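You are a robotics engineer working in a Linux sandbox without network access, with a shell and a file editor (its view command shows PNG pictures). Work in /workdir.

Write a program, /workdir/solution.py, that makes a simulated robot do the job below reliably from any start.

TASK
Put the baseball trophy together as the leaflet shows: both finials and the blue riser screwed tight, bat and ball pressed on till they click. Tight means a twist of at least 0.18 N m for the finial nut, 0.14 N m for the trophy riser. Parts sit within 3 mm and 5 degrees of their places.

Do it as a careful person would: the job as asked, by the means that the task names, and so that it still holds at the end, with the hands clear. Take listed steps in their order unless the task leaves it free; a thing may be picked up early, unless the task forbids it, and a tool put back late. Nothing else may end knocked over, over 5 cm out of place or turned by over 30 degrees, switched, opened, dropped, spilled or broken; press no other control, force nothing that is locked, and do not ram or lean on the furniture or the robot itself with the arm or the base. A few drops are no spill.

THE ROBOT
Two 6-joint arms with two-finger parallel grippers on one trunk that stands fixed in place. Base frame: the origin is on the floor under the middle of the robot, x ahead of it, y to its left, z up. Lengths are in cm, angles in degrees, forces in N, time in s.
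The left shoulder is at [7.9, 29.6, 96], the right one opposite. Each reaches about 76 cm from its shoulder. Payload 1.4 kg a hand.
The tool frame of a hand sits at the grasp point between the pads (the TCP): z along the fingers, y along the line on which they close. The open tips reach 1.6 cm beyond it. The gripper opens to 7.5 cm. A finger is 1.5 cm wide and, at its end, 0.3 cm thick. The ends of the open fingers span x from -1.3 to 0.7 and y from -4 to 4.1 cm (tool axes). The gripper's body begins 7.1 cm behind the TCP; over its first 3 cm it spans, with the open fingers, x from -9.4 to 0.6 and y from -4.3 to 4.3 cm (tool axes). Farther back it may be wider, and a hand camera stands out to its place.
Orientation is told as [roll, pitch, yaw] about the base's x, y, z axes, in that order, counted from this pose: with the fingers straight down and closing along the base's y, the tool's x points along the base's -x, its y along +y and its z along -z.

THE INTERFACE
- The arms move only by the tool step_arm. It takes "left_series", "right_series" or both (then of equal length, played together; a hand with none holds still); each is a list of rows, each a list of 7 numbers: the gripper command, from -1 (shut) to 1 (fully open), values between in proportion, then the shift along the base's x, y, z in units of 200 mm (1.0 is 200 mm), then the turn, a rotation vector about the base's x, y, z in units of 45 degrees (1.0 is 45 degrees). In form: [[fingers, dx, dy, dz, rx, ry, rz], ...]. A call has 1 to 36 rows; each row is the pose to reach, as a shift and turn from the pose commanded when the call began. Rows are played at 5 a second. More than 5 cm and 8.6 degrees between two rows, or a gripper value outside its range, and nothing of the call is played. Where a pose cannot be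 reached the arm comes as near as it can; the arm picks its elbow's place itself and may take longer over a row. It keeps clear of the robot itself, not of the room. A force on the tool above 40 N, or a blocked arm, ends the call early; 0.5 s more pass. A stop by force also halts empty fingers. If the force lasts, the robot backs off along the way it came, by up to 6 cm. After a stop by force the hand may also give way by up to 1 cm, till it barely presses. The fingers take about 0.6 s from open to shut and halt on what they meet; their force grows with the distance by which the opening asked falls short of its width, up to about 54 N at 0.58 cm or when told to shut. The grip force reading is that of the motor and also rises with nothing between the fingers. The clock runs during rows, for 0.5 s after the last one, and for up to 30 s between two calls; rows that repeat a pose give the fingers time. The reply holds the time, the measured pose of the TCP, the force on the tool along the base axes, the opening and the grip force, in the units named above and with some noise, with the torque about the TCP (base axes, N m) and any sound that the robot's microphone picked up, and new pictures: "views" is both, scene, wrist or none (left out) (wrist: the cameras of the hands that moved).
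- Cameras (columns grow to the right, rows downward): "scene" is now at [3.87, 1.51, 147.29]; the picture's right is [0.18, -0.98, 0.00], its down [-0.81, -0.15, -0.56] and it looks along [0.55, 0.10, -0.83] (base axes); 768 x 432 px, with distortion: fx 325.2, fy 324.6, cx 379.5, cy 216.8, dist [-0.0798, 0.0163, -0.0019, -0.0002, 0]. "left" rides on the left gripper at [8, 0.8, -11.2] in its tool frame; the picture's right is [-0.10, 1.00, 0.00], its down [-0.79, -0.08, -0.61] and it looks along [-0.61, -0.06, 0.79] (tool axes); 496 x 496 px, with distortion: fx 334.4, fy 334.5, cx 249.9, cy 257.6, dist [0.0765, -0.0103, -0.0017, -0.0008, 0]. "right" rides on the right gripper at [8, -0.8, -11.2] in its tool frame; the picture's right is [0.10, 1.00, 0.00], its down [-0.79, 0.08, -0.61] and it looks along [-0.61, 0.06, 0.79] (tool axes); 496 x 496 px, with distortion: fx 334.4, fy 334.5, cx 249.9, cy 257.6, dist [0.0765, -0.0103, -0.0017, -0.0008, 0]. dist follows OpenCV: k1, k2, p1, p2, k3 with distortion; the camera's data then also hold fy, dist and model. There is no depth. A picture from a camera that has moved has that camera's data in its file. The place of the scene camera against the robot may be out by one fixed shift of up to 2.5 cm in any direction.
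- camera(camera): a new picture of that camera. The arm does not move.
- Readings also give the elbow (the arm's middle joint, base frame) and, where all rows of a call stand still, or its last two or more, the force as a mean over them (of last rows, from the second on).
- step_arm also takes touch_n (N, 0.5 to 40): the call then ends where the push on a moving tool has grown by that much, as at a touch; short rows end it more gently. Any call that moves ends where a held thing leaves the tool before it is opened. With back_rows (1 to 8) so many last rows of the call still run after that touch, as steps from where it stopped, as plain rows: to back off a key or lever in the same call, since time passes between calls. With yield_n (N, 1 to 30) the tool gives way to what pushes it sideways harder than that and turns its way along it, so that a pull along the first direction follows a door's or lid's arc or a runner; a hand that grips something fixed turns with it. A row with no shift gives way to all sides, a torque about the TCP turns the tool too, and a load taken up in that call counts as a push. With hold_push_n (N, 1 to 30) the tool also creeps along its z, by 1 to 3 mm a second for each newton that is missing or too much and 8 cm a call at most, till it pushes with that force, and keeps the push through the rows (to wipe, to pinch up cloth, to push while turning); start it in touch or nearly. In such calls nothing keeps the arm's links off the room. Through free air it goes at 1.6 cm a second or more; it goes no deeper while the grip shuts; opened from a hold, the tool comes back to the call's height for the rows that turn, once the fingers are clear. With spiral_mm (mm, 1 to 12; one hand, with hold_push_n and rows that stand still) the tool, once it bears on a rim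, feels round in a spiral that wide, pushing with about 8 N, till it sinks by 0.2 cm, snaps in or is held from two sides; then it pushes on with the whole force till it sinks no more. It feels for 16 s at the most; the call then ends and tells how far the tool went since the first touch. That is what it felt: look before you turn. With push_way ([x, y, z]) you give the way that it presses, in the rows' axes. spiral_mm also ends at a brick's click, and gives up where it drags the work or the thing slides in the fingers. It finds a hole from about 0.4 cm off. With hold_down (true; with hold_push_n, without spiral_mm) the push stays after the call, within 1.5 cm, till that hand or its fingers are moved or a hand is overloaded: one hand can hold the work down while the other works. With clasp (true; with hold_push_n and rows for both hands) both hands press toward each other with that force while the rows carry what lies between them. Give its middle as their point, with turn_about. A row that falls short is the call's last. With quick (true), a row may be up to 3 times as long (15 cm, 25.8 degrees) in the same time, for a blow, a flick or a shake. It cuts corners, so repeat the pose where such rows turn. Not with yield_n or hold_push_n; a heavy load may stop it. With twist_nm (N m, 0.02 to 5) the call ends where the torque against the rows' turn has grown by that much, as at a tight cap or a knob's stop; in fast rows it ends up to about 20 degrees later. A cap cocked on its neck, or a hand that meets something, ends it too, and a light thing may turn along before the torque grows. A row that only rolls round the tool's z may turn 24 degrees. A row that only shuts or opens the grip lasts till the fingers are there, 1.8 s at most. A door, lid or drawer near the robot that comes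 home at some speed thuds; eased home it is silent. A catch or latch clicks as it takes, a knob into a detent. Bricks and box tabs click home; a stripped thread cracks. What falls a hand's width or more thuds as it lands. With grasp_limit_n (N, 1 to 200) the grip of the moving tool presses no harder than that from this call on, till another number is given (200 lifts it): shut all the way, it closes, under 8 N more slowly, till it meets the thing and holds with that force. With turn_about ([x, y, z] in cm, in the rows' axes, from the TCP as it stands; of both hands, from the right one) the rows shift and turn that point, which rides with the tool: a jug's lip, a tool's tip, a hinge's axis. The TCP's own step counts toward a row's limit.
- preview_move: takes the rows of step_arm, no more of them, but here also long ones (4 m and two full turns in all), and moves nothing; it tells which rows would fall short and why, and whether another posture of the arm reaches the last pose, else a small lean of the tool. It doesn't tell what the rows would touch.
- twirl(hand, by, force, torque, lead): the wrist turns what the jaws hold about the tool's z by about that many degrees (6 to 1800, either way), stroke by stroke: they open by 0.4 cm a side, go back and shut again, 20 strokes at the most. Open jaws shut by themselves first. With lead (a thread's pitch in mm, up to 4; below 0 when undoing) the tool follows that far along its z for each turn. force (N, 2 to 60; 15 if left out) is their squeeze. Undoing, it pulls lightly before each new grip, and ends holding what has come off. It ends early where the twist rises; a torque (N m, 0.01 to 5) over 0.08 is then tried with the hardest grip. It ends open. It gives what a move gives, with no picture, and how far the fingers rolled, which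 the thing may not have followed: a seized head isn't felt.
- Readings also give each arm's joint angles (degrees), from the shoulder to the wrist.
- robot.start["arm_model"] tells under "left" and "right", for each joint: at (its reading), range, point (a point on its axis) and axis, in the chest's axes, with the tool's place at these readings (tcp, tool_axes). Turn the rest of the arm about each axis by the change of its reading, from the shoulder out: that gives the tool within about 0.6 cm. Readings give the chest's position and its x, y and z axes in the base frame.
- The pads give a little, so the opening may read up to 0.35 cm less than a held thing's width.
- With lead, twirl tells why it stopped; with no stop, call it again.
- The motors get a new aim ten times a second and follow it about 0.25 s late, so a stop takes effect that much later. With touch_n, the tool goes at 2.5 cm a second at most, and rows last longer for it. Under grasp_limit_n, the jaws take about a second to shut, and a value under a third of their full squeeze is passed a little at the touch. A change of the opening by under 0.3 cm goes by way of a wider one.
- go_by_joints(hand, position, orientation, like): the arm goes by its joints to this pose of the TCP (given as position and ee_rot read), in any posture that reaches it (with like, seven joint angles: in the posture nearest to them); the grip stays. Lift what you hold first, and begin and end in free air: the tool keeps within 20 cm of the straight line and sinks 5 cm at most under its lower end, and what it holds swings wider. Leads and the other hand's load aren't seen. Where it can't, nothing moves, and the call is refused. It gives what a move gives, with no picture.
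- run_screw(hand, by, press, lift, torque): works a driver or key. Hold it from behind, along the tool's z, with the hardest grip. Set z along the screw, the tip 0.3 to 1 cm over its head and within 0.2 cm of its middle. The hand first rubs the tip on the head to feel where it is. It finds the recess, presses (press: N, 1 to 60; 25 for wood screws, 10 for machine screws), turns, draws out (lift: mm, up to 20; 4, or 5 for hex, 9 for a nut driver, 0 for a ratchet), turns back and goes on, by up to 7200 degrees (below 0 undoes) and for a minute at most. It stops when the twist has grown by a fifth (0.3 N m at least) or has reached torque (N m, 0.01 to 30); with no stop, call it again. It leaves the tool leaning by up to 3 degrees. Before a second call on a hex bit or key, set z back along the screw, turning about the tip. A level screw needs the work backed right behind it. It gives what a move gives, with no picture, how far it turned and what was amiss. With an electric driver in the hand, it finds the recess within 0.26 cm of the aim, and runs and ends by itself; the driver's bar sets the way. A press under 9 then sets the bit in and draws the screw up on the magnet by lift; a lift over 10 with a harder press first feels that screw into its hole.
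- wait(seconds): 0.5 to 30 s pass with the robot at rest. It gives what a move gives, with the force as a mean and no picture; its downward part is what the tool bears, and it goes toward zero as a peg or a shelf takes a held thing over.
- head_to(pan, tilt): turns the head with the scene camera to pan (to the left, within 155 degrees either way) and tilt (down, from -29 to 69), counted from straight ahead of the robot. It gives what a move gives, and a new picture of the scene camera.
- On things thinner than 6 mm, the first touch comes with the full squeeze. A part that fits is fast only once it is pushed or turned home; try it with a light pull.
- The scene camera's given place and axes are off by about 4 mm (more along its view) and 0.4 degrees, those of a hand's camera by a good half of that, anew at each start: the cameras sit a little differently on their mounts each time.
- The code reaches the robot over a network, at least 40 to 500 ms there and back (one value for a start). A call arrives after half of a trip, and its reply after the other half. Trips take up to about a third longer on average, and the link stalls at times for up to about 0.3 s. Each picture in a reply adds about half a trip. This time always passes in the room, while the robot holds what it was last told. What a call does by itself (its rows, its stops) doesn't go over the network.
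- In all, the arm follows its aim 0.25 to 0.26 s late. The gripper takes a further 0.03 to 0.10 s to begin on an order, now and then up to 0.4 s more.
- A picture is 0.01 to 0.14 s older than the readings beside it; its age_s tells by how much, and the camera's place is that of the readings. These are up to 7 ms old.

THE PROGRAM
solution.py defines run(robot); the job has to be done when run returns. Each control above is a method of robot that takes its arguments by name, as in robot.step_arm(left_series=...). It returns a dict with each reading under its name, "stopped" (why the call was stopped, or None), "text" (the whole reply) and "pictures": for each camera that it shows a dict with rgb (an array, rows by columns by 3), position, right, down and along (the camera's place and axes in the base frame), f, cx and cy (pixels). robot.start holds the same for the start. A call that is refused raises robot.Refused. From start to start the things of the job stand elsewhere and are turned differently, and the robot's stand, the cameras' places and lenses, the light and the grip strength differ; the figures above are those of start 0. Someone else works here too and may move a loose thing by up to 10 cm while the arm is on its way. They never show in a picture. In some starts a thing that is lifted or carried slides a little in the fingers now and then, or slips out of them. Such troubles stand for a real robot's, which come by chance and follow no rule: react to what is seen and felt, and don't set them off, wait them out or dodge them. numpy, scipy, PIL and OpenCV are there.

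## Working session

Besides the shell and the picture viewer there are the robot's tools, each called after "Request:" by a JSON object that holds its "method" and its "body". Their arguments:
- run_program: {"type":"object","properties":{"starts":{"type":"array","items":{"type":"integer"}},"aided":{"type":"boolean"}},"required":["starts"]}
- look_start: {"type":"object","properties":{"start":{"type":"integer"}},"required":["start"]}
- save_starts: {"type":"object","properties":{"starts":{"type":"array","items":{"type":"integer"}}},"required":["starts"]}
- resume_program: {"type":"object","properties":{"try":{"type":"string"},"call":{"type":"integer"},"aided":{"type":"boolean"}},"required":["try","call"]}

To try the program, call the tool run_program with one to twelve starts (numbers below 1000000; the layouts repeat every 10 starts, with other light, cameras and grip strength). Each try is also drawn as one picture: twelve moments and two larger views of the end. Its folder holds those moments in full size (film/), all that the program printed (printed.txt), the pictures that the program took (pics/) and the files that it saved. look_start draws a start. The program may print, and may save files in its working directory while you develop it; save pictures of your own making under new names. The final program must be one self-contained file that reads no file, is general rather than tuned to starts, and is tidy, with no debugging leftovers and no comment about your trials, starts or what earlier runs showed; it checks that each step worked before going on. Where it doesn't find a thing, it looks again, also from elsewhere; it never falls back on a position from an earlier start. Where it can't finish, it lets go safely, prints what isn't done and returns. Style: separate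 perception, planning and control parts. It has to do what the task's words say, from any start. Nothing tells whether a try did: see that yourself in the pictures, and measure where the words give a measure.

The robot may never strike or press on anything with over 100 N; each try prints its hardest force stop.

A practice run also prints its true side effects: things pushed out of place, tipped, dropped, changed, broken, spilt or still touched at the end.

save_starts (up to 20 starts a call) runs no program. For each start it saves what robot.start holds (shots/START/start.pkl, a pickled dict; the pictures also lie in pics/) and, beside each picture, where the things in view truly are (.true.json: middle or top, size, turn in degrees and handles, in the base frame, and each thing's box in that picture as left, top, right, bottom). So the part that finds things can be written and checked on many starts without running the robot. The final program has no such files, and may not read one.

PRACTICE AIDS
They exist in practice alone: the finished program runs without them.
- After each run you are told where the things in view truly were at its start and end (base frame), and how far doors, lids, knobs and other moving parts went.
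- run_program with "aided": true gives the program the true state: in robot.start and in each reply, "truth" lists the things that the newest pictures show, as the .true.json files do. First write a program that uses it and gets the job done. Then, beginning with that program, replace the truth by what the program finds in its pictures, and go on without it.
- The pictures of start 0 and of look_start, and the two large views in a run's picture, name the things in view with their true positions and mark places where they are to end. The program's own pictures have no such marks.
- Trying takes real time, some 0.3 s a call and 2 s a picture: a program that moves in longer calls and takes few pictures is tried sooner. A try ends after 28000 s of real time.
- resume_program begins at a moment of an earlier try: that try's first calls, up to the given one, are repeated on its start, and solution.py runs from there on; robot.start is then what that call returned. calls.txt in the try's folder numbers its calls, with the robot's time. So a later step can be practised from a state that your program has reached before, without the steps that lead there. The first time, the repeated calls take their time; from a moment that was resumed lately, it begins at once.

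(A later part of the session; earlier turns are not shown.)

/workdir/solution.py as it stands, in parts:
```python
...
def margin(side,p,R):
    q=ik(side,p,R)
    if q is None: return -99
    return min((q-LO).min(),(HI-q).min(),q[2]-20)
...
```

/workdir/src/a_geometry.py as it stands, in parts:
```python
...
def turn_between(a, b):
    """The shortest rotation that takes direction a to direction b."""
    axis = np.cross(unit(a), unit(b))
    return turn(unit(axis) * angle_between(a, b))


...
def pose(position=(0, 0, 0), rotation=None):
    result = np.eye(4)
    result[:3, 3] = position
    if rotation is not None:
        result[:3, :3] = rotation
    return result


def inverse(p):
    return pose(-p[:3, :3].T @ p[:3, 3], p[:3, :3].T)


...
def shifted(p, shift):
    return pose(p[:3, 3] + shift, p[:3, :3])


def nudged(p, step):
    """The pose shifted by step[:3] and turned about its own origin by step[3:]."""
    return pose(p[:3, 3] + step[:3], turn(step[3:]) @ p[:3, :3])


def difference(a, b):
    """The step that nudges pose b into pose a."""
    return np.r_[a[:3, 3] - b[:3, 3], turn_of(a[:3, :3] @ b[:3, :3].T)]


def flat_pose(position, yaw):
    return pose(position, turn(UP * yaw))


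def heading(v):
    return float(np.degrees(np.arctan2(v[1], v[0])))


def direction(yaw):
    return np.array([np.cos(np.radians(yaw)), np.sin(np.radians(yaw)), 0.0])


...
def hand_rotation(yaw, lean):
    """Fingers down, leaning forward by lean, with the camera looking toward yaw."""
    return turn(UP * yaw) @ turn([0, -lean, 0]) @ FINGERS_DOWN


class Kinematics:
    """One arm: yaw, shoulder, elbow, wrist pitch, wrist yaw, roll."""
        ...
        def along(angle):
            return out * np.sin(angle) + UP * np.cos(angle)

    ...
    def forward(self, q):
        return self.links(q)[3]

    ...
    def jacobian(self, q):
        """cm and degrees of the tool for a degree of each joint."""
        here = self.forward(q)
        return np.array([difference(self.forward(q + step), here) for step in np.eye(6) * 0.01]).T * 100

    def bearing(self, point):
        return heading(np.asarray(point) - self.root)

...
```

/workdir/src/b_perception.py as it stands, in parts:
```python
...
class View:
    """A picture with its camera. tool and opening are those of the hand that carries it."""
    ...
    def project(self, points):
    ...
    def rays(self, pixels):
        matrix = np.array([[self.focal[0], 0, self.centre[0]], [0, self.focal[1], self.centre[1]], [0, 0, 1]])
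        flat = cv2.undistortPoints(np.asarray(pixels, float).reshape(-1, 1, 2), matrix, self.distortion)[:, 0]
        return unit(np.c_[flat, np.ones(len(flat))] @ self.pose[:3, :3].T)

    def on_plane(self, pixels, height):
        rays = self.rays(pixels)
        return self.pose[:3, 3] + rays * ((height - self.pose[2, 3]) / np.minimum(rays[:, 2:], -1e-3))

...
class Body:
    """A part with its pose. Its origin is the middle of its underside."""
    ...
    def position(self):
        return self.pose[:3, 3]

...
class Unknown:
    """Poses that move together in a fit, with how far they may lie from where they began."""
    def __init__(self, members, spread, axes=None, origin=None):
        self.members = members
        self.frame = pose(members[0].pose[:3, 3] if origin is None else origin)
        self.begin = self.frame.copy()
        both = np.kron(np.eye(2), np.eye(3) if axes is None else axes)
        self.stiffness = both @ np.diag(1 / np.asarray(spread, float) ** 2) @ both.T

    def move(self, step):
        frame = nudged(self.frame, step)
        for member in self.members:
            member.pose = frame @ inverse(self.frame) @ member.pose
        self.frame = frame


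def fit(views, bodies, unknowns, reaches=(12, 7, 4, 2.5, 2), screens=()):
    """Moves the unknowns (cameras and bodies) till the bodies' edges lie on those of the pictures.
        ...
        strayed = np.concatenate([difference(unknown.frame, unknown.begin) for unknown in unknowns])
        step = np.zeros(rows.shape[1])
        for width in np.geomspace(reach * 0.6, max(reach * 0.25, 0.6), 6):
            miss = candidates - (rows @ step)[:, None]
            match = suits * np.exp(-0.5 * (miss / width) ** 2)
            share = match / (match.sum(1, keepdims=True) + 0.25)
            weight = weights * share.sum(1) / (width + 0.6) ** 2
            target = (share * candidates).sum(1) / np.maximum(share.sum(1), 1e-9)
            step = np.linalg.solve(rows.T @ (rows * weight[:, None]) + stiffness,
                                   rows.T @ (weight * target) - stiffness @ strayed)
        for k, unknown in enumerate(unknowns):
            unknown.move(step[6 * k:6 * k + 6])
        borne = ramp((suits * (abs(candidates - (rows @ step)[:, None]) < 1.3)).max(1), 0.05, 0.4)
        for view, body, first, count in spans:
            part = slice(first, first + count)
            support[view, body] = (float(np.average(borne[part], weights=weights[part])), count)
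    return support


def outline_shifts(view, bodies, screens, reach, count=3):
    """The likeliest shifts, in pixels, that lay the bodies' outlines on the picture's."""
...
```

```bash
cd /workdir && mkdir -p old && cat > src/e_control.py <<'E'


# ======================================================================================
# Control: soft joints with friction, moved to true poses
# ======================================================================================

FULL_OPENING = 7.5


class Trouble(Exception):
    """A step did not work out; the job takes stock and tries again."""


class Link:
    """The robot, with its newest readings."""

    def __init__(self, robot):
        self.robot, self.reply = robot, robot.start

    def call(self, control, **arguments):
        try:
            self.reply = getattr(self.robot, control)(**arguments)
        except self.robot.Refused as refusal:
            raise Trouble(f"{control} was refused: {refusal}") from refusal
        return self.reply


class Arm:
    """Moves one hand. A joint only moves once its command leads it by its play, so that lead is sent along."""

    STIFFNESS = np.radians([80, 80, 80, 10, 10, 10]) * 100

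    def __init__(self, link, side, calibration):
        self.link, self.side, self.calibration = link, side, calibration
        self.kinematics = Kinematics(side)
        self.play = np.array([0.4, 1.4, 1.05, 0.75, 0.7, 0.62])
        self.lead = np.zeros(6)
        self.way = np.zeros(6)
        self.opening = FULL_OPENING

    def reading(self, name):
        return self.link.reply[f"{self.side}_{name}"]

    def read_tool(self):
        rotation = Rotation.from_euler("xyz", self.reading("ee_rot"), degrees=True).as_matrix()
        return pose(self.reading("position"), rotation @ FINGERS_DOWN)

    def read_joints(self):
        q = self.kinematics.joints(self.read_tool())
        return np.delete(self.reading("joint angles"), 2) if q is None else q

    def joints(self):
        return self.read_joints() + self.calibration.offsets(self.side)

    def tool(self):
        return self.kinematics.forward(self.joints())

    def width(self):
        return self.reading("grip_width")

    def _rows(self, commands, grip):
        origin, rows = self.kinematics.forward(commands[0]), []
        for a, b in zip(commands, commands[1:]):
            step = difference(self.kinematics.forward(b), self.kinematics.forward(a))
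            count = 1 + int(max(np.linalg.norm(step[:3]) / 4.4, np.linalg.norm(step[3:]) / 7.8))
            for k in range(1, count + 1):
                step = difference(self.kinematics.forward(a + (b - a) * k / count), origin)
                rows.append([grip, *map(float, step[:3] / 20), *map(float, step[3:] / 45)])
        return rows

    def follow(self, path, push=None, touching=False, still=1, **options):
        """Plays true joint angles, one set a row. push lists the force to exert at each. Tells if all were played."""
        began, offsets = self.read_joints(), self.calibration.offsets(self.side)
        commands, before, way = [began + self.lead], began, self.way
        for k, q in enumerate(path):
            goal = q - offsets
            moves = abs(goal - before) > 0.03
            way, before = np.where(moves, np.sign(goal - before), way), np.where(moves, goal, before)
            commands.append(before + way * self.play)
            if push is not None:
                commands[-1] = commands[-1] + np.degrees(self.kinematics.jacobian(q)[:3].T @ push[k]) / self.STIFFNESS
        rows = self._rows(commands if path else commands * 2, self.opening / FULL_OPENING * 2 - 1)
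        reply = self.link.call("step_arm", **{f"{self.side}_series": rows + rows[-1:] * still}, **options)
        played = reply["stopped"] is None and "out of reach" not in reply["text"]
        self.way = way
        self.lead = commands[-1] - self.read_joints() if touching and played else way * self.play
        return played

    def line(self, goal, pace=1.0, start=None):
        """Joint angles along the straight line to a pose, pace cm apart."""
        start = self.tool() if start is None else start
        step = difference(goal, start)
        count = 1 + int(max(np.linalg.norm(step[:3]) / pace, np.linalg.norm(step[3:]) / (2.5 * pace)))
        path = [self.kinematics.joints(nudged(start, step * k / count)) for k in range(1, count + 1)]
        if any(q is None for q in path):
            raise Trouble(f"the {self.side} hand cannot reach there")
        return path

    def settle(self, goal, within=0.08, rounds=6, **options):
        """Brings the tool to a near pose in free air, and learns the joints' play on the way."""
        wanted = self.kinematics.joints(goal)
        for _ in range(rounds):
            miss = difference(goal, self.tool())
            if np.linalg.norm(miss[:3]) < within and np.linalg.norm(miss[3:]) < within * 6:
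                return
            way = self.way
            self.follow([wanted], **options)
            short = (wanted - self.joints()) * self.way
            self.play = self.play + np.where(way * self.way < 0, np.clip(0.3 * short, -0.1, 0.1), 0)
            self.lead = self.way * self.play

    def set_fingers(self, opening, **options):
        self.opening = float(np.clip(opening, 0, FULL_OPENING))
        self.follow([], touching=True, **options)

    def look(self):
        picture = self.link.call("camera", camera=self.side)["pictures"][self.side]
        view = View(picture, self.read_tool(), self.width())
        self.calibration.place(view, self.side, self.read_joints())
        return view
E
cat > src/c_survey.py <<'E'


class Calibration:
    """A Kalman filter for what the readings don't tell: the joints' offsets, the cameras' seats, the table's height
    and the place of the trophy's base, which every camera measures itself against."""

    OFFSETS = {"left": slice(0, 6), "right": slice(6, 12)}
    SEATS = {"left": slice(12, 18), "right": slice(18, 24), "scene": slice(24, 30)}
    TABLE, BASE = 30, slice(31, 34)

    def __init__(self, table):
        self.state = np.zeros(34)
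        self.state[self.TABLE] = table
        arm, seat = [0.8, 0.8, 0.8, 2.5, 2.5, 2.5], [0.15] * 3 + [0.2] * 3
        self.covariance = np.diag(np.r_[arm, arm, seat, seat, [1.3] * 3, [0.4] * 3, 4.0, 5, 5, 20] ** 2)

    def offsets(self, side):
        return self.state[self.OFFSETS[side]]

    def table(self):
        return float(self.state[self.TABLE])

    def base(self, state=None):
        state = self.state if state is None else state
        x, y, yaw = state[self.BASE]
        return flat_pose([x, y, state[self.TABLE]], yaw)

    def loosen_base(self, shift, yaw, where=None):
        if where is not None:
            self.state[self.BASE] = *where[:2, 3], heading(where[:, 0])
        self.covariance[self.BASE, self.BASE] += np.diag([shift, shift, yaw]) ** 2

    def _camera(self, source, state):
        name, joints, given = source
        if name == "scene":
            return nudged(given, state[self.SEATS[name]])
        return Kinematics(name).forward(joints + state[self.OFFSETS[name]]) @ nudged(given, state[self.SEATS[name]])

    def place(self, view, name, joints=None):
        """Puts a new view's camera where it is believed to be."""
        view.source = (name, joints, view.pose if view.mount is None else view.mount)
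        self.replace(view)

    def replace(self, view):
        name, _, given = view.source
        view.pose = self._camera(view.source, self.state)
        if view.mount is not None:
            view.mount = nudged(given, self.state[self.SEATS[name]])

    def learn(self, view, camera):
        """Takes in a view whose camera, an Unknown, has been fitted to the base. Returns how odd the fit is."""
        def miss(state):
            believed = self.base() @ inverse(self.base(state)) @ self._camera(view.source, state)
            return difference(camera.frame, believed @ inverse(view.pose) @ camera.frame)

        now = miss(self.state)
        slope = np.array([now - miss(self.state + step) for step in np.eye(len(self.state)) * 0.01]).T * 100
        noise = 6 * camera.covariance + np.diag([0.1] * 3 + [0.2] * 3) ** 2
        spread = slope @ self.covariance @ slope.T + noise
        gain = self.covariance @ slope.T @ np.linalg.inv(spread)
        self.state = self.state + gain @ now
        self.covariance = self.covariance - gain @ spread @ gain.T
        return float(now @ np.linalg.solve(spread, now))
E
python3 - <<'E'
s=open('/workdir/src/b_perception.py').read()
s=s.replace("""            step = np.linalg.solve(rows.T @ (rows * weight[:, None]) + stiffness,
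                                   rows.T @ (weight * target) - stiffness @ strayed)
        for k, unknown in enumerate(unknowns):
            unknown.move(step[6 * k:6 * k + 6])
""","""            covariance = np.linalg.inv(rows.T @ (rows * weight[:, None]) + stiffness)
            step = covariance @ (rows.T @ (weight * target) - stiffness @ strayed)
        for k, unknown in enumerate(unknowns):
            own = slice(6 * k, 6 * k + 6)
            unknown.move(step[own])
            unknown.covariance = covariance[own, own]
""")
s=s.replace("""        self.stiffness = both @ np.diag(1 / np.asarray(spread, float) ** 2) @ both.T
""","""        self.covariance = both @ np.diag(np.asarray(spread, float) ** 2) @ both.T
        self.stiffness = np.linalg.inv(self.covariance)
""")
open('/workdir/src/b_perception.py','w').write(s)
E
cat > tools/build.py <<'E'
import glob,sys
fs=sorted(glob.glob('/workdir/src/[a-z]_*.py'))+['/workdir/'+a for a in sys.argv[1:]]
s=''.join(open(f).read() for f in fs)
compile(s,'solution.py','exec'); open('/workdir/solution.py','w').write(s); print(len(s.split('\n')),'lines')
E
cat > tools/phys.py <<'E'

import pickle
np.set_printoptions(precision=2,suppress=True,linewidth=200)
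KIND={'trophy base':'base','trophy column':'column','marble slab':'slab','little bat':'bat','finial nut':'finial','trophy riser':'riser','trophy ball':'ball'}
FLOOR={'bat':4.6,'column':4.0,'slab':1.45,'finial':.3,'riser':.3,'ball':2.2,'base':3.13}
WIDTH={'bat':1.4,'column':3.2,'slab':.6,'finial':2.6,'riser':3.6,'ball':4.8,'base':.6}
def extra(r):
    for l in r['text'].split('\n'):
        if not l.startswith(('left','right','chest','head pan','clock')): print('     >>',l)
class L2(Link):
    n=0
    def call(s,c,**a):
        r=Link.call(s,c,**a); s.n+=1; extra(r); return r
def grasp_pose(kind,foot,yaw,lean):
    R=hand_rotation(yaw,lean); low=(FINGER[:2]@R.T)[:,2].min()
    p=np.array(foot,float)-R@[-.15,0,1.0]; p[2]=foot[2]+FLOOR[kind]-low
    return pose(p,R)
class T:
    def __init__(s,robot):
        s.link=L2(robot); s.cal=Calibration(74.); s.cal.covariance[30,30]=.01**2
        s.arms={k:Arm(s.link,k,s.cal) for k in SIDES}; s.seated=[]; s.views=[]
    def truth(s,kind,near=None,r=None):
        r=r or s.link.reply
        c=[t for t in r.get('truth',[]) if KIND.get(t['name'])==kind]
        if near is not None: c.sort(key=lambda t:np.linalg.norm(np.array(t['centre'])-near))
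        return c[0] if c else None
    def scene(s):
        r=s.link.call('camera',camera='scene')
        s.parts=[Body(KIND[t['name']],flat_pose([*t['centre'][:2],74],t['yaw'])) for t in r['truth'] if t['name'] in KIND and t['foot_top_z'][0]<74.3]
        s.base=[b for b in s.parts if b.kind=='base'][0]; s.cal.loosen_base(.1,.5,s.base.pose)
    def group(s):
        s.base.pose=s.cal.base()
        for b,rel in s.seated: b.pose=s.base.pose@rel
        return [s.base]+[b for b,_ in s.seated]
    def go(s,A,goal,pace=3.,**k):
        p=A.line(goal,pace)
        for i in range(0,len(p),14): A.follow(p[i:i+14],**k)
    def over(s,A,goal,z=97):
        def up(P):
            Q=P.copy(); Q[2,3]=max(z,P[2,3])
            while A.kinematics.margin(Q)<7: Q=shifted(Q,-direction(A.kinematics.bearing(Q[:3,3])))
            return Q
        s.go(A,up(A.tool())); a=A.joints(); b=A.kinematics.joints(up(goal)); n=1+int(abs(b-a).max()/5)
        p=[a+(b-a)*k/n for k in range(1,n+1)]
        for i in range(0,len(p),14): A.follow(p[i:i+14])
        s.go(A,goal)
    def sight(s,A,held=None,learn=True):
        v=A.look(); G=s.group(); others=[held] if held else []
        if held: held.pose=v.tool()@s.grip
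        p0=v.pose.copy(); best=None; mid=s.base.position+UP*5
        if held:
            u=Unknown([held],[.3,.3,.3,3,3,.01 if held.kind!='slab' else 3],origin=v.tool()[:3,3])
            sup=fit([v],[held],[u],reaches=(12,7,4,2.5,2)); s.grip=inverse(v.tool())@held.pose; hs=sup[v,held]
        for sh in outline_shifts(v,G,G+others,40,2):
            v.pose=p0.copy(); u=Unknown([v]+others,[2,2,2,5,5,5],origin=v.tool()[:3,3])
            px=v.project(mid); r=v.rays([px,px+sh]); v.pose=pose(p0[:3,3],turn_between(r[1],r[0])@p0[:3,:3]); u.frame=v.pose@inverse(p0)@u.frame
            if held: held.pose=v.tool()@s.grip
            sup=fit([v],G,[u],screens=others); sc=sum(a*b for a,b in sup.values())/max(1,sum(b for a,b in sup.values()))
            if best is None or sc>best[0]: best=(sc,v.pose.copy(),u)
        v.pose=best[1]; seen=v.tool(); rel=inverse(s.base.pose)@seen
        d=difference(seen,p0@inverse(v.mount))
        odd=s.cal.learn(v,best[2]) if learn and best[0]>.5 else -1
        print(s.link.n,'sight',round(best[0],2),'d',d,'odd',round(odd,1),'sd',np.sqrt(np.diag(best[2].covariance)),*(('held',np.round(hs,2),s.grip[:3,3],s.grip[:3,2]) if held else ()))
        s.group()
        return s.base.pose@rel
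    def pick(s,A,b,yaw=None,lean=0,force=30):
        yaw=A.kinematics.bearing(b.position) if yaw is None else yaw
        A.opening=min(7.5,WIDTH[b.kind]+2.5)
        g=grasp_pose(b.kind,b.position,yaw,lean); s.over(A,shifted(g,UP*({'column':5,'bat':4,'ball':4.5}.get(b.kind,4))))
        for h in (4,1.2):
            if h<4: s.go(A,shifted(g,UP*h),1.); A.settle(shifted(g,UP*h),.15)
            v=A.look(); p0=b.pose.copy()
            sh=outline_shifts(v,[b],[b],40,1)[0]; mid=b.position+UP*1.5
            b.pose=shifted(b.pose,v.on_plane([v.project(mid)+sh],mid[2])[0]-mid)
            u=Unknown([b],[1,1,.3,.01,.01,5 if b.kind in('slab','base') else .01]); sup=fit([v],[b],[u],screens=[x for x in s.parts if x is not b])
            print(s.link.n,'part',b.kind,np.round(sup[v,b],2),b.position,'moved',b.position-p0[:3,3])
            g=grasp_pose(b.kind,b.position,yaw,lean)
        s.go(A,g,.5); A.settle(g,.08); print('   at',difference(A.tool(),g))
        A.set_fingers(0,grasp_limit_n=force,still=3); s.grip=inverse(A.tool())@b.pose
        print(s.link.n,'grip',A.width(),A.reading('gripper_force'),'hand moved',difference(A.tool(),g))
        s.go(A,shifted(g,UP*3),1.); s.parts.remove(b)
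    def show(s,A,b,seat,tag):
        t=s.truth(b.kind,(A.tool()@s.grip)[:3,3]); tb=s.truth('base')
        print(s.link.n,tag,'model',(A.tool()@s.grip)[:3,3]-seat[:3,3],'F',A.reading('force'),'M',A.reading('moment'),'w',A.width(),'| true',t and (np.array(t['centre'][:2])-seat[:2,3],round(t['foot_top_z'][0]-seat[2,3],2),t['tilt'],t['yaw']),tb and (tb['centre'],tb['yaw'],tb['tilt']))
    def align(s,A,b,rel,heights):
        for h in heights:
            seen=s.sight(A,b); seat=s.base.pose@rel; now=seen@s.grip
            R=seat[:3,:3] if b.kind=='slab' else turn_between(now[:3,2],UP)@now[:3,:3]
            want=pose(seat[:3,3]+UP*h,R)@inverse(s.grip)
            print('    off',now[:3,3]-seat[:3,3],'tilt',now[:2,2]*57.3); s.show(A,b,seat,'hover')
            goal=nudged(A.tool(),difference(want,seen))
            s.go(A,goal,.6); A.settle(goal,.05)
        return goal
    def bring(s,A,b,rel,h,yaw=None):
        seat=s.base.pose@rel
        if b.kind!='slab':
            yaw=A.kinematics.bearing(seat[:3,3]) if yaw is None else yaw
            seat=flat_pose(seat[:3,3],yaw-heading(s.grip[:3,:3].T@[0,1,0])+90)
        s.over(A,shifted(seat,UP*h)@inverse(s.grip))
    def release(s,A,b,rel,up=6):
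        A.set_fingers(WIDTH[b.kind]+1.6); s.go(A,shifted(A.tool(),UP*up),1.); s.seated.append((b,rel)); s.sight(A)
        seat=s.base.pose@rel; t=s.truth(b.kind,seat[:3,3]); print('RELEASED',t,seat[:3,3])
    def nearest(s,kind,p): return min([b for b in s.parts if b.kind==kind],key=lambda b:np.linalg.norm(b.position[:2]-p))
    def park(s,A): s.over(A,pose([22,58*SIDES[A.side],99],hand_rotation(55*SIDES[A.side],10)),99)
    def calibrate(s,A):
        for dy,lean,back,z in ((0,15,4,97),(35,5,0,95),(-35,20,3,94)):
            yaw=A.kinematics.bearing(s.base.position)+dy
            s.over(A,pose(s.base.position*[1,1,0]+UP*z-direction(yaw)*(back+5),hand_rotation(yaw,lean)),z); s.sight(A)
        print('offsets',s.cal.offsets(A.side),s.cal.state[s.cal.SEATS[A.side]])
E
cat > tools/t1.py <<'E'

def run(robot):
    s=T(robot); L,A=s.arms['left'],s.arms['right']
    s.park(L); s.park(A); s.scene(); s.calibrate(A)
    b=s.nearest('bat',[40,0]); s.pick(A,b,lean=15)
    rel=pose([0,0,3.]); s.bring(A,b,rel,4.5,yaw=45)
    g=s.align(A,b,rel,(3,1.8,1.1,1.0)); seat=s.base.pose@rel
    for d in (.4,.7,1.0):
        A.follow(A.line(shifted(g,-UP*d),.2),touching=True,views='wrist'); s.show(A,b,seat,f'down {d}')
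    q=A.kinematics.joints(shifted(g,-UP*1.0))
    for F in (3,6,9,12,15,18,22,26):
        A.follow([q],push=[-UP*F],touching=True,views='wrist',still=2); s.show(A,b,seat,f'push {F}')
        if 'click' in s.link.reply['text']: break
    A.follow([A.joints()]); s.release(A,b,rel)
    for x,p in ((5.8,[34,4]),(-5.8,[50,2])):
        b=s.nearest('column',p); s.pick(A,b,lean=20,yaw=A.kinematics.bearing(b.position)-20)
        rel=pose([x,0,3.]); s.bring(A,b,rel,13)
        g=s.align(A,b,rel,(12,11.3,11.2)); seat=s.base.pose@rel
        for d in (.6,1.2,2.5,4,6,8,9.5,11.2):
            A.follow(A.line(shifted(g,-UP*d),.4),touching=True,views='wrist'); s.show(A,b,seat,f'down {d}')
        s.release(A,b,rel,9)
    print('play',A.play)
E
python3 tools/build.py tools/phys.py tools/t1.py
```

```text
934 lines
```

Request:
{"method": "run_program", "body": {"starts": [5], "aided": true}}

```text
start 5: the program crashed; ended at 13 s after 8 calls; force stops 0; side effects: none; picture: runs/010_start5/film.png
truly, at the start (base frame, cm): trophy base middle [37.2, -7.6, 81.0], turned -136.0 degrees; trophy column middle [34.2, 4.1, 78.0], turned -110.0 degrees; trophy column middle [50.0, 2.2, 78.0], turned -32.0 degrees; marble slab middle [60.3, 19.0, 75.3], turned 67.0 degrees; little bat middle [44.5, 4.8, 77.6], turned 21.0 degrees; finial nut middle [44.8, -18.3, 75.7], turned 73.0 degrees; finial nut middle [30.3, -22.6, 75.7], turned 17.0 degrees; trophy riser middle [34.0, -37.7, 76.2], turned 45.0 degrees; trophy ball middle [46.2, -28.9, 76.9], turned -175.0 degrees
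truly, at the end (base frame, cm): trophy base middle [37.2, -7.6, 81.0], turned -136.0 degrees; trophy column middle [34.2, 4.1, 78.0], turned -110.0 degrees; trophy column middle [50.0, 2.2, 78.0], turned -32.0 degrees; marble slab middle [60.3, 19.0, 75.3], turned 67.0 degrees; little bat middle [44.5, 4.8, 77.6], turned 21.0 degrees; finial nut middle [44.8, -18.3, 75.7], turned 73.0 degrees; finial nut middle [30.3, -22.6, 75.7], turned 17.0 degrees; trophy riser middle [34.0, -37.7, 76.2], turned 45.0 degrees; trophy ball middle [46.2, -28.9, 76.9], turned -175.0 degrees; brown carton right bottom flap middle [41.2, 67.0, 74.4], turned to -0.0 degrees (shut 90.0, open 0.0); brown carton back bottom flap middle [41.0, 70.5, 75.1], turned to 0.0 degrees (shut 90.0, open 0.0); brown carton right wall middle [50.2, 66.5, 74.4], turned to 2.0 degrees (shut 90.0, open 0.0); brown carton back wall middle [50.4, 70.0, 75.1], turned to 178.0 degrees (shut 90.0, open 0.0); red tape gun middle [53.3, 43.7, 76.9], turned 7.0 degrees; brown carton right top flap middle [59.2, 66.0, 74.4], turned to -0.0 degrees (shut 90.0, open 0.0)
truly, parts that move: brown carton right bottom flap turns from 90 (shut) to 0 (open) degrees: -0 at the start, -0 to -0 on the way, -0 at the end; brown carton back bottom flap turns from 90 (shut) to 0 (open) degrees: 0 at the start, 0 to 0 on the way, 0 at the end; brown carton right wall turns from 90 (shut) to 0 (open) degrees: 2 at the start, 2 to 2 on the way, 2 at the end; brown carton back wall turns from 90 (shut) to 0 (open) degrees: 178 at the start, 178 to 178 on the way, 178 at the end; brown carton right top flap turns from 90 (shut) to 0 (open) degrees: -0 at the start, -0 to -0 on the way, -0 at the end
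     >> taken
Traceback (most recent call last):
  File "solution.py", line 915, in run
    s.park(L); s.park(A); s.scene(); s.calibrate(A)
                                     ~~~~~~~~~~~^^^
  File "solution.py", line 910, in calibrate
    s.over(A,pose(s.base.position*[1,1,0]+UP*z-direction(yaw)*(back+5),hand_rotation(yaw,lean)),z); s.sight(A)
    ~~~~~~^^^^^^^^^^^^^^^^^^^^^^^^^^^^^^^^^^^^^^^^^^^^^^^^^^^^^^^^^^^^^^^^^^^^^^^^^^^^^^^^^^^^^^^^
  File "solution.py", line 845, in over
    s.go(A,up(A.tool())); a=A.joints(); b=A.kinematics.joints(up(goal)); n=1+int(abs(b-a).max()/5)
              ~~~~~~^^
  File "solution.py", line 738, in tool
    return self.kinematics.forward(self.joints())
                                   ~~~~~~~~~~~^^
  File "solution.py", line 735, in joints
    return self.read_joints() + self.calibration.offsets(self.side)
           ~~~~~~~~~~~~~~~~^^
  File "solution.py", line 731, in read_joints
    q = self.kinematics.joints(self.read_tool())
                               ~~~~~~~~~~~~~~^^
  File "solution.py", line 727, in read_tool
    rotation = Rotation.from_euler("xyz", self.reading("ee_rot"), degrees=True).as_matrix()
                                          ~~~~~~~~~~~~^^^^^^^^^^
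  File "solution.py", line 724, in reading
    return self.link.reply[f"{self.side}_{name}"]
           ~~~~~~~~~~~~~~~^^^^^^^^^^^^^^^^^^^^^^^
KeyError: 'right_ee_rot'
```

```bash
cd /workdir && python3 - <<'E'
s=open('/workdir/src/e_control.py').read()
s=s.replace("self.reply = getattr(self.robot, control)(**arguments)","self.reply = {**self.reply, **getattr(self.robot, control)(**arguments)}")
s=s.replace("""        picture = self.link.call("camera", camera=self.side)["pictures"][self.side]
        view""","""        self.follow([], touching=True, still=0, views="wrist")
        picture = self.link.reply["pictures"][self.side]
        view""")
open('/workdir/src/e_control.py','w').write(s)
E
python3 tools/build.py tools/phys.py tools/t1.py
```

```text
935 lines
```

Request:
{"method": "run_program", "body": {"starts": [5], "aided": true}}

```text
start 5: the program ran to its end; ended at 272 s after 199 calls; force stops 0; side effects: none; picture: runs/011_start5/film.png
truly, at the start (base frame, cm): trophy base middle [37.2, -7.6, 81.0], turned -136.0 degrees; trophy column middle [34.2, 4.1, 78.0], turned -110.0 degrees; trophy column middle [50.0, 2.2, 78.0], turned -32.0 degrees; marble slab middle [60.3, 19.0, 75.3], turned 67.0 degrees; little bat middle [44.5, 4.8, 77.6], turned 21.0 degrees; finial nut middle [44.8, -18.3, 75.7], turned 73.0 degrees; finial nut middle [30.3, -22.6, 75.7], turned 17.0 degrees; trophy riser middle [34.0, -37.7, 76.2], turned 45.0 degrees; trophy ball middle [46.2, -28.9, 76.9], turned -175.0 degrees
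truly, at the end (base frame, cm): trophy base middle [37.2, -7.6, 81.0], turned -136.0 degrees; trophy column middle [33.0, -11.6, 81.2], turned -102.0 degrees; trophy column middle [41.3, -3.6, 81.2], turned -15.0 degrees; marble slab middle [60.3, 19.0, 75.3], turned 67.0 degrees; little bat middle [37.2, -7.6, 80.8], turned 21.0 degrees; finial nut middle [44.8, -18.3, 75.7], turned 73.0 degrees; finial nut middle [30.3, -22.6, 75.7], turned 17.0 degrees; trophy ball middle [46.2, -28.9, 76.9], turned -175.0 degrees; brown carton right bottom flap middle [41.2, 67.0, 74.4], turned to -0.0 degrees (shut 90.0, open 0.0); brown carton back bottom flap middle [41.0, 70.5, 75.1], turned to 0.0 degrees (shut 90.0, open 0.0); leaflet middle [75.3, -13.2, 87.3], turned -89.0 degrees; brown carton right wall middle [50.2, 66.5, 74.4], turned to 2.0 degrees (shut 90.0, open 0.0); brown carton back wall middle [50.4, 70.0, 75.1], turned to 178.0 degrees (shut 90.0, open 0.0); red tape gun middle [53.3, 43.7, 76.9], turned 7.0 degrees; brown carton right top flap middle [59.2, 66.0, 74.4], turned to -0.0 degrees (shut 90.0, open 0.0)
truly, parts that move: brown carton right bottom flap turns from 90 (shut) to 0 (open) degrees: -0 at the start, -0 to -0 on the way, -0 at the end; brown carton back bottom flap turns from 90 (shut) to 0 (open) degrees: 0 at the start, 0 to 0 on the way, 0 at the end; brown carton right wall turns from 90 (shut) to 0 (open) degrees: 2 at the start, 2 to 2 on the way, 2 at the end; brown carton back wall turns from 90 (shut) to 0 (open) degrees: 178 at the start, 178 to 178 on the way, 178 at the end; brown carton right top flap turns from 90 (shut) to 0 (open) degrees: -0 at the start, -0 to -0 on the way, -0 at the end; brown carton left bottom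 flap turns from 90 (shut) to 0 (open) degrees: 0 at the start, 0 to 0 on the way, 0 at the end; brown carton front bottom flap turns from 90 (shut) to 0 (open) degrees: 0 at the start, 0 to 0 on the way, 0 at the end
2, -7.6, 81.0], -136.0, 0)
173 sight 0.96 d [ 0.05  0.45 -0.02 -0.65  0.98  0.33] odd 10.5 sd [0.08 0.07 0.1  0.19 0.21 0.38] held [  0.87 178.  ] [ 1.13 -0.06  5.48] [-0.28  0.   -0.96]
    off [-0.08  0.25 12.14] tilt [ 0.06 -0.23]
173 hover model [-0.07 -0.05 12.17] F [5.5, 4.5, 1.8] M [0.01, 0.11, 0.09] w 3.06 | true (array([-1.14,  0.6 ]), np.float64(12.2), 1, -10.0) ([37.2, -7.6, 81.0], -136.0, 0)
181 sight 0.97 d [ 0.1   0.33  0.07 -0.74  0.71  0.03] odd 3.9 sd [0.09 0.08 0.1  0.22 0.25 0.39] held [  0.86 178.  ] [ 1.17 -0.07  5.48] [-0.28  0.   -0.96]
    off [ 0.2   0.09 11.62] tilt [-0.52 -0.16]
181 hover model [ 0.16 -0.13 11.57] F [-4.9, -2.9, -1.9] M [0.0, -0.09, -0.04] w 3.06 | true (array([-0.84,  0.46]), np.float64(11.7), 1, -10.0) ([37.2, -7.6, 81.0], -136.0, 0)
189 down 0.6 model [-0.27 -0.35 10.8 ] F [3.7, 3.4, 5.6] M [-0.03, 0.04, 0.04] w 3.06 | true (array([-1.24,  0.26]), np.float64(10.9), 0, -10.0) ([37.2, -7.6, 81.0], -136.0, 0)
190 down 1.2 model [-0.27 -0.35 10.69] F [2.5, 2.7, 11.3] M [-0.09, 0.07, -0.03] w 3.06 | true (array([-1.34,  0.26]), np.float64(10.9), 0, -10.0) ([37.2, -7.6, 81.0], -136.0, 0)
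191 down 2.5 model [-0.23 -0.34 10.61] F [0.2, 0.5, 14.9] M [-0.08, 0.1, 0.04] w 3.06 | true (array([-1.34,  0.26]), np.float64(10.9), 1, -10.0) ([37.2, -7.6, 81.0], -136.0, 0)
192 down 4 model [-0.19 -0.33 10.54] F [-1.8, 0.4, 19.5] M [-0.13, 0.11, 0.0] w 3.06 | true (array([-1.34,  0.16]), np.float64(10.8), 2, -10.0) ([37.2, -7.6, 81.0], -136.0, 0)
193 down 6 model [ 0.67  0.29 10.31] F [-4.7, -2.8, 22.6] M [-0.19, 0.18, 0.01] w 3.08 | true (array([-0.94,  0.56]), np.float64(10.8), 5, -9.0) ([37.2, -7.6, 81.0], -136.0, 0)
194 down 8 model [0.55 0.29 4.17] F [-1.0, -0.7, 4.7] M [0.06, -0.22, -0.02] w 3.02 | true (array([-0.84,  0.56]), np.float64(4.8), 2, -10.0) ([37.2, -7.6, 81.0], -136.0, 0)
195 down 9.5 model [0.45 0.21 2.28] F [-1.2, 0.3, 4.3] M [0.02, -0.15, -0.06] w 3.02 | true (array([-0.84,  0.56]), np.float64(2.9), 2, -10.0) ([37.2, -7.6, 81.0], -136.0, 0)
196 down 11.2 model [0.45 0.24 0.46] F [-1.2, -0.4, 3.7] M [0.01, -0.15, -0.01] w 3.01 | true (array([-0.84,  0.56]), np.float64(1.0), 2, -10.0) ([37.2, -7.6, 81.0], -136.0, 0)
199 sight 0.86 d [-0.13  0.06 -0.02 -0.08  0.1   0.07] odd 1.8 sd [0.03 0.03 0.04 0.11 0.12 0.14]
RELEASED {'name': 'trophy column', 'centre': [41.3, -3.6, 81.2], 'size': [3.4, 3.4, 8.0], 'yaw': -15.0, 'tilt': 0, 'foot_top_z': [77.2, 85.2]} [42.28 -4.2  77.  ]
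play [0.1  1.17 0.96 0.77 0.35 0.51]
```

```bash
cd /workdir && sed -e 's/np.float64//g; s/array//g' runs/011_start5/printed.txt | cut -c1-230 | head -90
```

```text
     >> taken
13 sight 0.91 d [ 0.35 -0.02 -0.07 -1.42 -1.88  0.3 ] odd 0.9 sd [0.07 0.05 0.06 0.16 0.19 0.09]
17 sight 0.81 d [-0.26  0.29 -0.53  0.21 -0.56 -1.02] odd 11.3 sd [0.03 0.05 0.06 0.17 0.11 0.1 ]
22 sight 0.87 d [-0.19 -0.04  0.25 -0.41  0.3   0.34] odd 4.8 sd [0.05 0.03 0.05 0.1  0.16 0.11]
offsets [ 0.    0.55 -0.1  -1.4   2.14 -0.37] [-0.1  -0.12 -0.01  0.13 -0.04  0.05]
26 part bat [  0.84 111.  ] [45.66  4.62 73.61] moved [ 1.16 -0.18 -0.39]
34 part bat [  0.85 131.  ] [45.41  4.79 73.62] moved [-0.25  0.17  0.01]
   at [-0.02  0.13 -0.06  0.06  0.01  0.29]
42 grip 1.18 30.7 hand moved [-0.23  0.02 -0.5  -0.13  0.37  0.12]
47 sight 0.86 d [-0.1  -0.06  0.24 -0.66  0.1   0.37] odd 5.3 sd [0.02 0.02 0.04 0.11 0.09 0.07] held [  0.74 104.  ] [ 0.88 -0.06  5.72] [-0.26  0.   -0.97]
    off [-0.37 -0.17  4.26] tilt [0.52 1.15]
47 hover model [-0.25 -0.04  4.08] F [0.4, 1.7, 2.6] M [-0.12, 0.05, -0.06] w 1.18 | true (([-1.27,  0.18]), (4.4), 0, 25.0) ([37.2, -7.6, 81.0], -136.0, 0)
55 sight 0.9 d [-0.04 -0.2   0.1  -0.38  0.3   0.28] odd 4.5 sd [0.02 0.02 0.03 0.09 0.08 0.07] held [  0.69 104.  ] [ 0.93 -0.08  5.71] [-0.26  0.   -0.97]
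    off [-0.13 -0.27  2.96] tilt [0.56 0.24]
55 hover model [-0.02 -0.09  2.85] F [-1.1, -1.7, -2.6] M [0.05, -0.05, 0.04] w 1.18 | true (([-1.04,  0.07]), (3.1), 1, 24.0) ([37.2, -7.6, 81.0], -136.0, 0)
61 sight 0.88 d [ 0.06 -0.12  0.08 -0.19  0.07 -0.12] odd 2.1 sd [0.02 0.02 0.03 0.09 0.08 0.06] held [  0.64 104.  ] [ 0.95 -0.06  5.69] [-0.26  0.01 -0.96]
    off [0.14 0.03 1.79] tilt [0.06 0.13]
61 hover model [0.12 0.14 1.72] F [-4.0, -2.7, -0.2] M [0.04, -0.04, -0.04] w 1.19 | true (([-0.81,  0.27]), (2.0), 1, 24.0) ([37.2, -7.6, 81.0], -136.0, 0)
69 sight 0.86 d [ 0.06 -0.22  0.02 -0.42  0.17 -0.02] odd 5.5 sd [0.02 0.02 0.02 0.1  0.08 0.06] held [  0.65 105.  ] [ 0.96 -0.04  5.65] [-0.26  0.   -0.97]
    off [-0.08 -0.13  1.07] tilt [-0.03  0.05]
69 hover model [-0.09  0.1   1.03] F [4.2, 1.5, -1.2] M [-0.1, 0.03, -0.02] w 1.19 | true (([-0.99,  0.15]), (1.2), 1, 24.0) ([37.2, -7.6, 81.0], -136.0, 0)
77 down 0.4 model [0.18 0.29 0.79] F [0.3, 0.4, 2.6] M [-0.02, 0.04, 0.06] w 1.19 | true (([-0.79,  0.45]), (1.1), 1, 24.0) ([37.2, -7.6, 81.0], -136.0, 0)
78 down 0.7 model [0.13 0.34 0.67] F [0.3, 0.4, 5.2] M [-0.06, 0.09, -0.05] w 1.19 | true (([-0.79,  0.45]), (1.0), 2, 24.0) ([37.2, -7.6, 81.0], -136.0, 0)
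79 down 1.0 model [0.15 0.37 0.65] F [2.3, 0.6, 9.1] M [-0.04, 0.1, 0.07] w 1.19 | true (([-0.79,  0.45]), (0.9), 2, 24.0) ([37.2, -7.6, 81.0], -136.0, 0)
80 push 3 model [0.32 0.52 0.59] F [1.5, 0.4, 10.5] M [-0.06, 0.03, -0.01] w 1.18 | true (([-0.69,  0.55]), (1.0), 0, 24.0) ([37.2, -7.6, 81.0], -136.0, 0)
81 push 6 model [0.53 0.63 0.53] F [0.0, 1.1, 13.3] M [-0.05, 0.04, 0.04] w 1.18 | true (([-0.59,  0.65]), (0.9), 2, 24.0) ([37.2, -7.6, 81.0], -136.0, 0)
82 push 9 model [0.47 0.53 0.5 ] F [0.1, 1.2, 12.9] M [-0.04, -0.02, 0.04] w 1.18 | true (([-0.59,  0.65]), (0.9), 2, 24.0) ([37.2, -7.6, 81.0], -136.0, 0)
83 push 12 model [0.41 0.56 0.45] F [1.8, 1.5, 17.2] M [-0.08, -0.04, -0.02] w 1.18 | true (([-0.59,  0.65]), (0.9), 2, 24.0) ([37.2, -7.6, 81.0], -136.0, 0)
84 push 15 model [0.4  0.51 0.42] F [1.6, 0.6, 18.8] M [-0.09, -0.02, 0.02] w 1.18 | true (([-0.59,  0.65]), (0.9), 2, 24.0) ([37.2, -7.6, 81.0], -136.0, 0)
85 push 18 model [0.29 0.55 0.2 ] F [1.8, 0.5, 19.8] M [-0.1, -0.02, 0.03] w 1.18 | true (([-0.59,  0.65]), (0.9), 3, 24.0) ([37.2, -7.6, 81.0], -136.0, 0)
     >> heard: snap
86 push 22 model [-0.05  0.1  -0.92] F [0.4, 0.4, 17.1] M [0.07, -0.17, 0.02] w 1.13 | true (([-0.79,  0.45]), (0.2), 1, 21.0) ([37.2, -7.6, 81.0], -136.0, 0)
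87 push 26 model [-0.36 -0.06 -1.06] F [6.1, 3.0, 17.0] M [-0.23, 0.02, 0.02] w 1.12 | true (([-0.79,  0.35]), (0.2), 0, 21.0) ([37.2, -7.6, 81.0], -136.0, 0)
91 sight 0.85 d [-0.09 -0.16 -0.02 -0.04 -0.11  0.12] odd 2.4 sd [0.02 0.03 0.03 0.12 0.1  0.06]
RELEASED {'name': 'little bat', 'centre': [37.2, -7.6, 80.8], 'size': [2.8, 2.8, 7.2], 'yaw': 21.0, 'tilt': 0, 'foot_top_z': [77.2, 84.4]} [38.01 -7.94 77.  ]
95 part column [  0.89 175.  ] [35.17  3.81 73.89] moved [ 0.97 -0.29 -0.11]
101 part column [  0.93 216.  ] [35.31  3.74 74.01] moved [ 0.14 -0.07  0.11]
   at [ 0.    0.01 -0.01  0.14  0.13 -0.13]
106 grip 3.08 26.1 hand moved [-0.15 -0.03  0.   -0.17  0.3  -0.1 ]
111 sight 0.93 d [ 0.12  0.18  0.1  -0.29  0.69  0.29] odd 3.8 sd [0.07 0.05 0.08 0.17 0.2  0.16] held [  0.86 182.  ] [ 1.46 -0.07  5.83] [-0.32  0.01 -0.95]
    off [-0.11  0.18 12.48] tilt [0.05 0.09]
111 hover model [-0.15  0.04 12.39] F [-0.1, 1.2, 2.0] M [-0.05, 0.07, -0.06] w 3.08 | true (([-1.16,  0.49]), (12.5), 0, -103.0) ([37.2, -7.6, 81.0], -136.0, 0)
114 sight 0.91 d [-0.14  0.01  0.    0.18 -0.24  0.34] odd 1.6 sd [0.08 0.06 0.08 0.2  0.24 0.15] held [  0.9 164. ] [ 1.49 -0.04  5.85] [-0.32  0.01 -0.95]
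    off [-0.15 -0.11 11.87] tilt [-0.94 -0.47]
114 hover model [-0.03 -0.13 11.87] F [1.0, 0.9, 2.1] M [-0.07, 0.03, -0.1] w 3.08 | true (([-0.96,  0.29]), (12.0), 0, -103.0) ([37.2, -7.6, 81.0], -136.0, 0)
122 sight 0.93 d [-0.03 -0.09 -0.01  0.35 -0.2   0.15] odd 0.6 sd [0.12 0.09 0.1  0.28 0.39 0.15] held [  0.89 165.  ] [ 1.47 -0.05  5.84] [-0.32  0.01 -0.95]
    off [-0.06 -0.27 11.14] tilt [0.51 0.37]
122 hover model [-0.04 -0.23 11.15] F [-0.9, -1.7, 0.8] M [0.05, -0.05, 0.05] w 3.08 | true (([-0.86,  0.18]), (11.2), 1, -103.0) ([37.2, -7.6, 81.0], -136.0, 0)
130 down 0.6 model [-0.03  0.06 10.8 ] F [-0.3, 0.1, 5.5] M [-0.07, 0.05, 0.05] w 3.08 | true (([-1.06,  0.58]), (10.9), 1, -103.0) ([37.2, -7.6, 81.0], -136.0, 0)
131 down 1.2 model [-0.03  0.07 10.77] F [0.4, 1.3, 9.4] M [-0.07, 0.1, -0.04] w 3.08 | true (([-1.06,  0.58]), (10.9), 1, -103.0) ([37.2, -7.6, 81.0], -136.0, 0)
132 down 2.5 model [-0.01  0.11 10.72] F [-1.3, 0.1, 16.9] M [-0.22, 0.11, -0.06] w 3.08 | true (([-1.06,  0.48]), (10.9), 0, -103.0) ([37.2, -7.6, 81.0], -136.0, 0)
133 down 4 model [ 0.75  0.52 10.53] F [-2.9, -0.7, 21.1] M [-0.3, 0.25, 0.05] w 3.1 | true (([-0.76,  0.68]), (10.8), 4, -102.0) ([37.2, -7.6, 81.0], -136.0, 0)
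134 down 6 model [0.86 0.41 7.81] F [-2.4, -1.3, 18.1] M [0.08, -0.16, -0.06] w 3.06 | true (([-0.66,  0.58]), (8.0), 6, -102.0) ([37.2, -7.6, 81.0], -136.0, 0)
135 down 8 model [0.31 0.17 4.13] F [0.0, -1.4, 6.1] M [0.12, -0.2, 0.0] w 3.06 | true (([-0.86,  0.38]), (4.4), 2, -102.0) ([37.2, -7.6, 81.0], -136.0, 0)
136 down 9.5 model [0.27 0.13 2.27] F [-0.1, 0.0, 4.3] M [0.07, -0.04, -0.07] w 3.07 | true (([-0.86,  0.38]), (2.6), 2, -102.0) ([37.2, -7.6, 81.0], -136.0, 0)
137 down 11.2 model [0.24 0.13 0.83] F [-1.8, -0.3, 5.9] M [0.15, -0.31, -0.03] w 3.07 | true (([-0.86,  0.38]), (1.2), 2, -102.0) ([37.2, -7.6, 81.0], -136.0, 0)
140 sight 0.88 d [-0.03 -0.04 -0.03 -0.04  0.08  0.2 ] odd 0.9 sd [0.03 0.02 0.04 0.09 0.1  0.07]
RELEASED {'name': 'trophy column', 'centre': [33.0, -11.6, 81.2], 'size': [3.4, 3.4, 8.0], 'yaw': -102.0, 'tilt': 0, 'foot_top_z': [77.2, 85.2]} [ 33.85 -11.99  77.  ]
144 part column [  0.92 169.  ] [50.91  1.76 73.8 ] moved [ 0.91 -0.44 -0.2 ]
152 part column [  0.92 210.  ] [50.95  1.62 73.95] moved [ 0.04 -0.14  0.15]
   at [-0.09 -0.01 -0.12  0.16  0.22  0.05]
160 grip 3.06 26.8 hand moved [-0.07  0.01 -0.09  0.19  0.12  0.05]
165 sight 0.97 d [ 0.04  0.34 -0.01 -0.83  0.94 -0.01] odd 7.6 sd [0.09 0.07 0.11 0.17 0.19 0.41] held [  0.87 177.  ] [ 1.07 -0.07  5.48] [-0.28  0.   -0.96]
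    off [ 0.27  0.43 13.29] tilt [-2.2  -1.62]
165 hover model [ 0.27  0.27 13.32] F [5.2, 4.2, 2.0] M [-0.08, 0.08, -0.1] w 3.06 | true (([-0.9 ,  0.58]), (13.2), 3, -10.0) ([37.2, -7.6, 81.0], -136.0, 0)
173 sight 0.96 d [ 0.05  0.45 -0.02 -0.65  0.98  0.33] odd 10.5 sd [0.08 0.07 0.1  0.19 0.21 0.38] held [  0.87 178.  ] [ 1.13 -0.06  5.48] [-0.28  0.   -0.96]
    off [-0.08  0.25 12.14] tilt [ 0.06 -0.23]
173 hover model [-0.07 -0.05 12.17] F [5.5, 4.5, 1.8] M [0.01, 0.11, 0.09] w 3.06 | true (([-1.14,  0.6 ]), (12.2), 1, -10.0) ([37.2, -7.6, 81.0], -136.0, 0)
181 sight 0.97 d [ 0.1   0.33  0.07 -0.74  0.71  0.03] odd 3.9 sd [0.09 0.08 0.1  0.22 0.25 0.39] held [  0.86 178.  ] [ 1.17 -0.07  5.48] [-0.28  0.   -0.96]
    off [ 0.2   0.09 11.62] tilt [-0.52 -0.16]
181 hover model [ 0.16 -0.13 11.57] F [-4.9, -2.9, -1.9] M [0.0, -0.09, -0.04] w 3.06 | true (([-0.84,  0.46]), (11.7), 1, -10.0) ([37.2, -7.6, 81.0], -136.0, 0)
189 down 0.6 model [-0.27 -0.35 10.8 ] F [3.7, 3.4, 5.6] M [-0.03, 0.04, 0.04] w 3.06 | true (([-1.24,  0.26]), (10.9), 0, -10.0) ([37.2, -7.6, 81.0], -136.0, 0)
190 down 1.2 model [-0.27 -0.35 10.69] F [2.5, 2.7, 11.3] M [-0.09, 0.07, -0.03] w 3.06 | true (([-1.34,  0.26]), (10.9), 0, -10.0) ([37.2, -7.6, 81.0], -136.0, 0)
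191 down 2.5 model [-0.23 -0.34 10.61] F [0.2, 0.5, 14.9] M [-0.08, 0.1, 0.04] w 3.06 | true (([-1.34,  0.26]), (10.9), 1, -10.0) ([37.2, -7.6, 81.0], -136.0, 0)
192 down 4 model [-0.19 -0.33 10.54] F [-1.8, 0.4, 19.5] M [-0.13, 0.11, 0.0] w 3.06 | true (([-1.34,  0.16]), (10.8), 2, -10.0) ([37.2, -7.6, 81.0], -136.0, 0)
193 down 6 model [ 0.67  0.29 10.31] F [-4.7, -2.8, 22.6] M [-0.19, 0.18, 0.01] w 3.08 | true (([-0.94,  0.56]), (10.8), 5, -9.0) ([37.2, -7.6, 81.0], -136.0, 0)
194 down 8 model [0.55 0.29 4.17] F [-1.0, -0.7, 4.7] M [0.06, -0.22, -0.02] w 3.02 | true (([-0.84,  0.56]), (4.8), 2, -10.0) ([37.2, -7.6, 81.0], -136.0, 0)
195 down 9.5 model [0.45 0.21 2.28] F [-1.2, 0.3, 4.3] M [0.02, -0.15, -0.06] w 3.02 | true (([-0.84,  0.56]), (2.9), 2, -10.0) ([37.2, -7.6, 81.0], -136.0, 0)
196 down 11.2 model [0.45 0.24 0.46] F [-1.2, -0.4, 3.7] M [0.01, -0.15, -0.01] w 3.01 | true (([-0.84,  0.56]), (1.0), 2, -10.0) ([37.2, -7.6, 81.0], -136.0, 0)
199 sight 0.86 d [-0.13  0.06 -0.02 -0.08  0.1   0.07] odd 1.8 sd [0.03 0.03 0.04 0.11 0.12 0.14]
RELEASED {'name': 'trophy column', 'centre': [41.3, -3.6, 81.2], 'size': [3.4, 3.4, 8.0], 'yaw': -15.0, 'tilt': 0, 'foot_top_z': [77.2, 85.2]} [42.28 -4.2  77.  ]
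play [0.1  1.17 0.96 0.77 0.35 0.51]
```

```bash
cd /workdir && cat > tools/t2.py <<'E'

def run(robot):
    s=T(robot); L,A=s.arms['left'],s.arms['right']; log=[]
    C=[A.read_tool()]
    call=s.link.call
    def spy(c,**a):
        r=call(c,**a)
        if c=='step_arm' and 'right_series' in a:
            w=np.array(a['right_series'][-1]); C[0]=nudged(C[0],np.r_[w[1:4]*20,w[4:]*45])
            log.append((s.link.n,A.kinematics.joints(C[0]),A.read_joints(),A.read_tool(),'views' in a))
        return r
    s.link.call=spy
    s.park(L); s.park(A); s.scene()
    rng=np.random.default_rng(1)
    for lean,dy in ((8,0),):
        yaw=A.kinematics.bearing(s.base.position)+dy
        s.over(A,pose(s.base.position*[1,1,0]+UP*93-direction(yaw)*1,hand_rotation(yaw,lean)),95)
        c0=A.kinematics.joints(C[0]); c=c0.copy(); amp=np.array([1.4,2.6,2.4,2.2,2.,2.]); d=np.array([1,-1,1,1,-1,1.])
        for k in range(70):
            step=amp*rng.uniform(.08,.3,6) if k<45 else amp*rng.uniform(.1,1.,6)
            d=np.where(abs(c+d*step-c0)>amp,-d,d); n=c+d*step
            rows=A._rows([c,n],1.0); c=n
            s.link.call('step_arm',right_series=rows+rows[-1:]*2,views='wrist')
    pickle.dump(log,open('log.pkl','wb'))
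E
python3 tools/build.py tools/phys.py tools/t2.py
```

```text
937 lines
```

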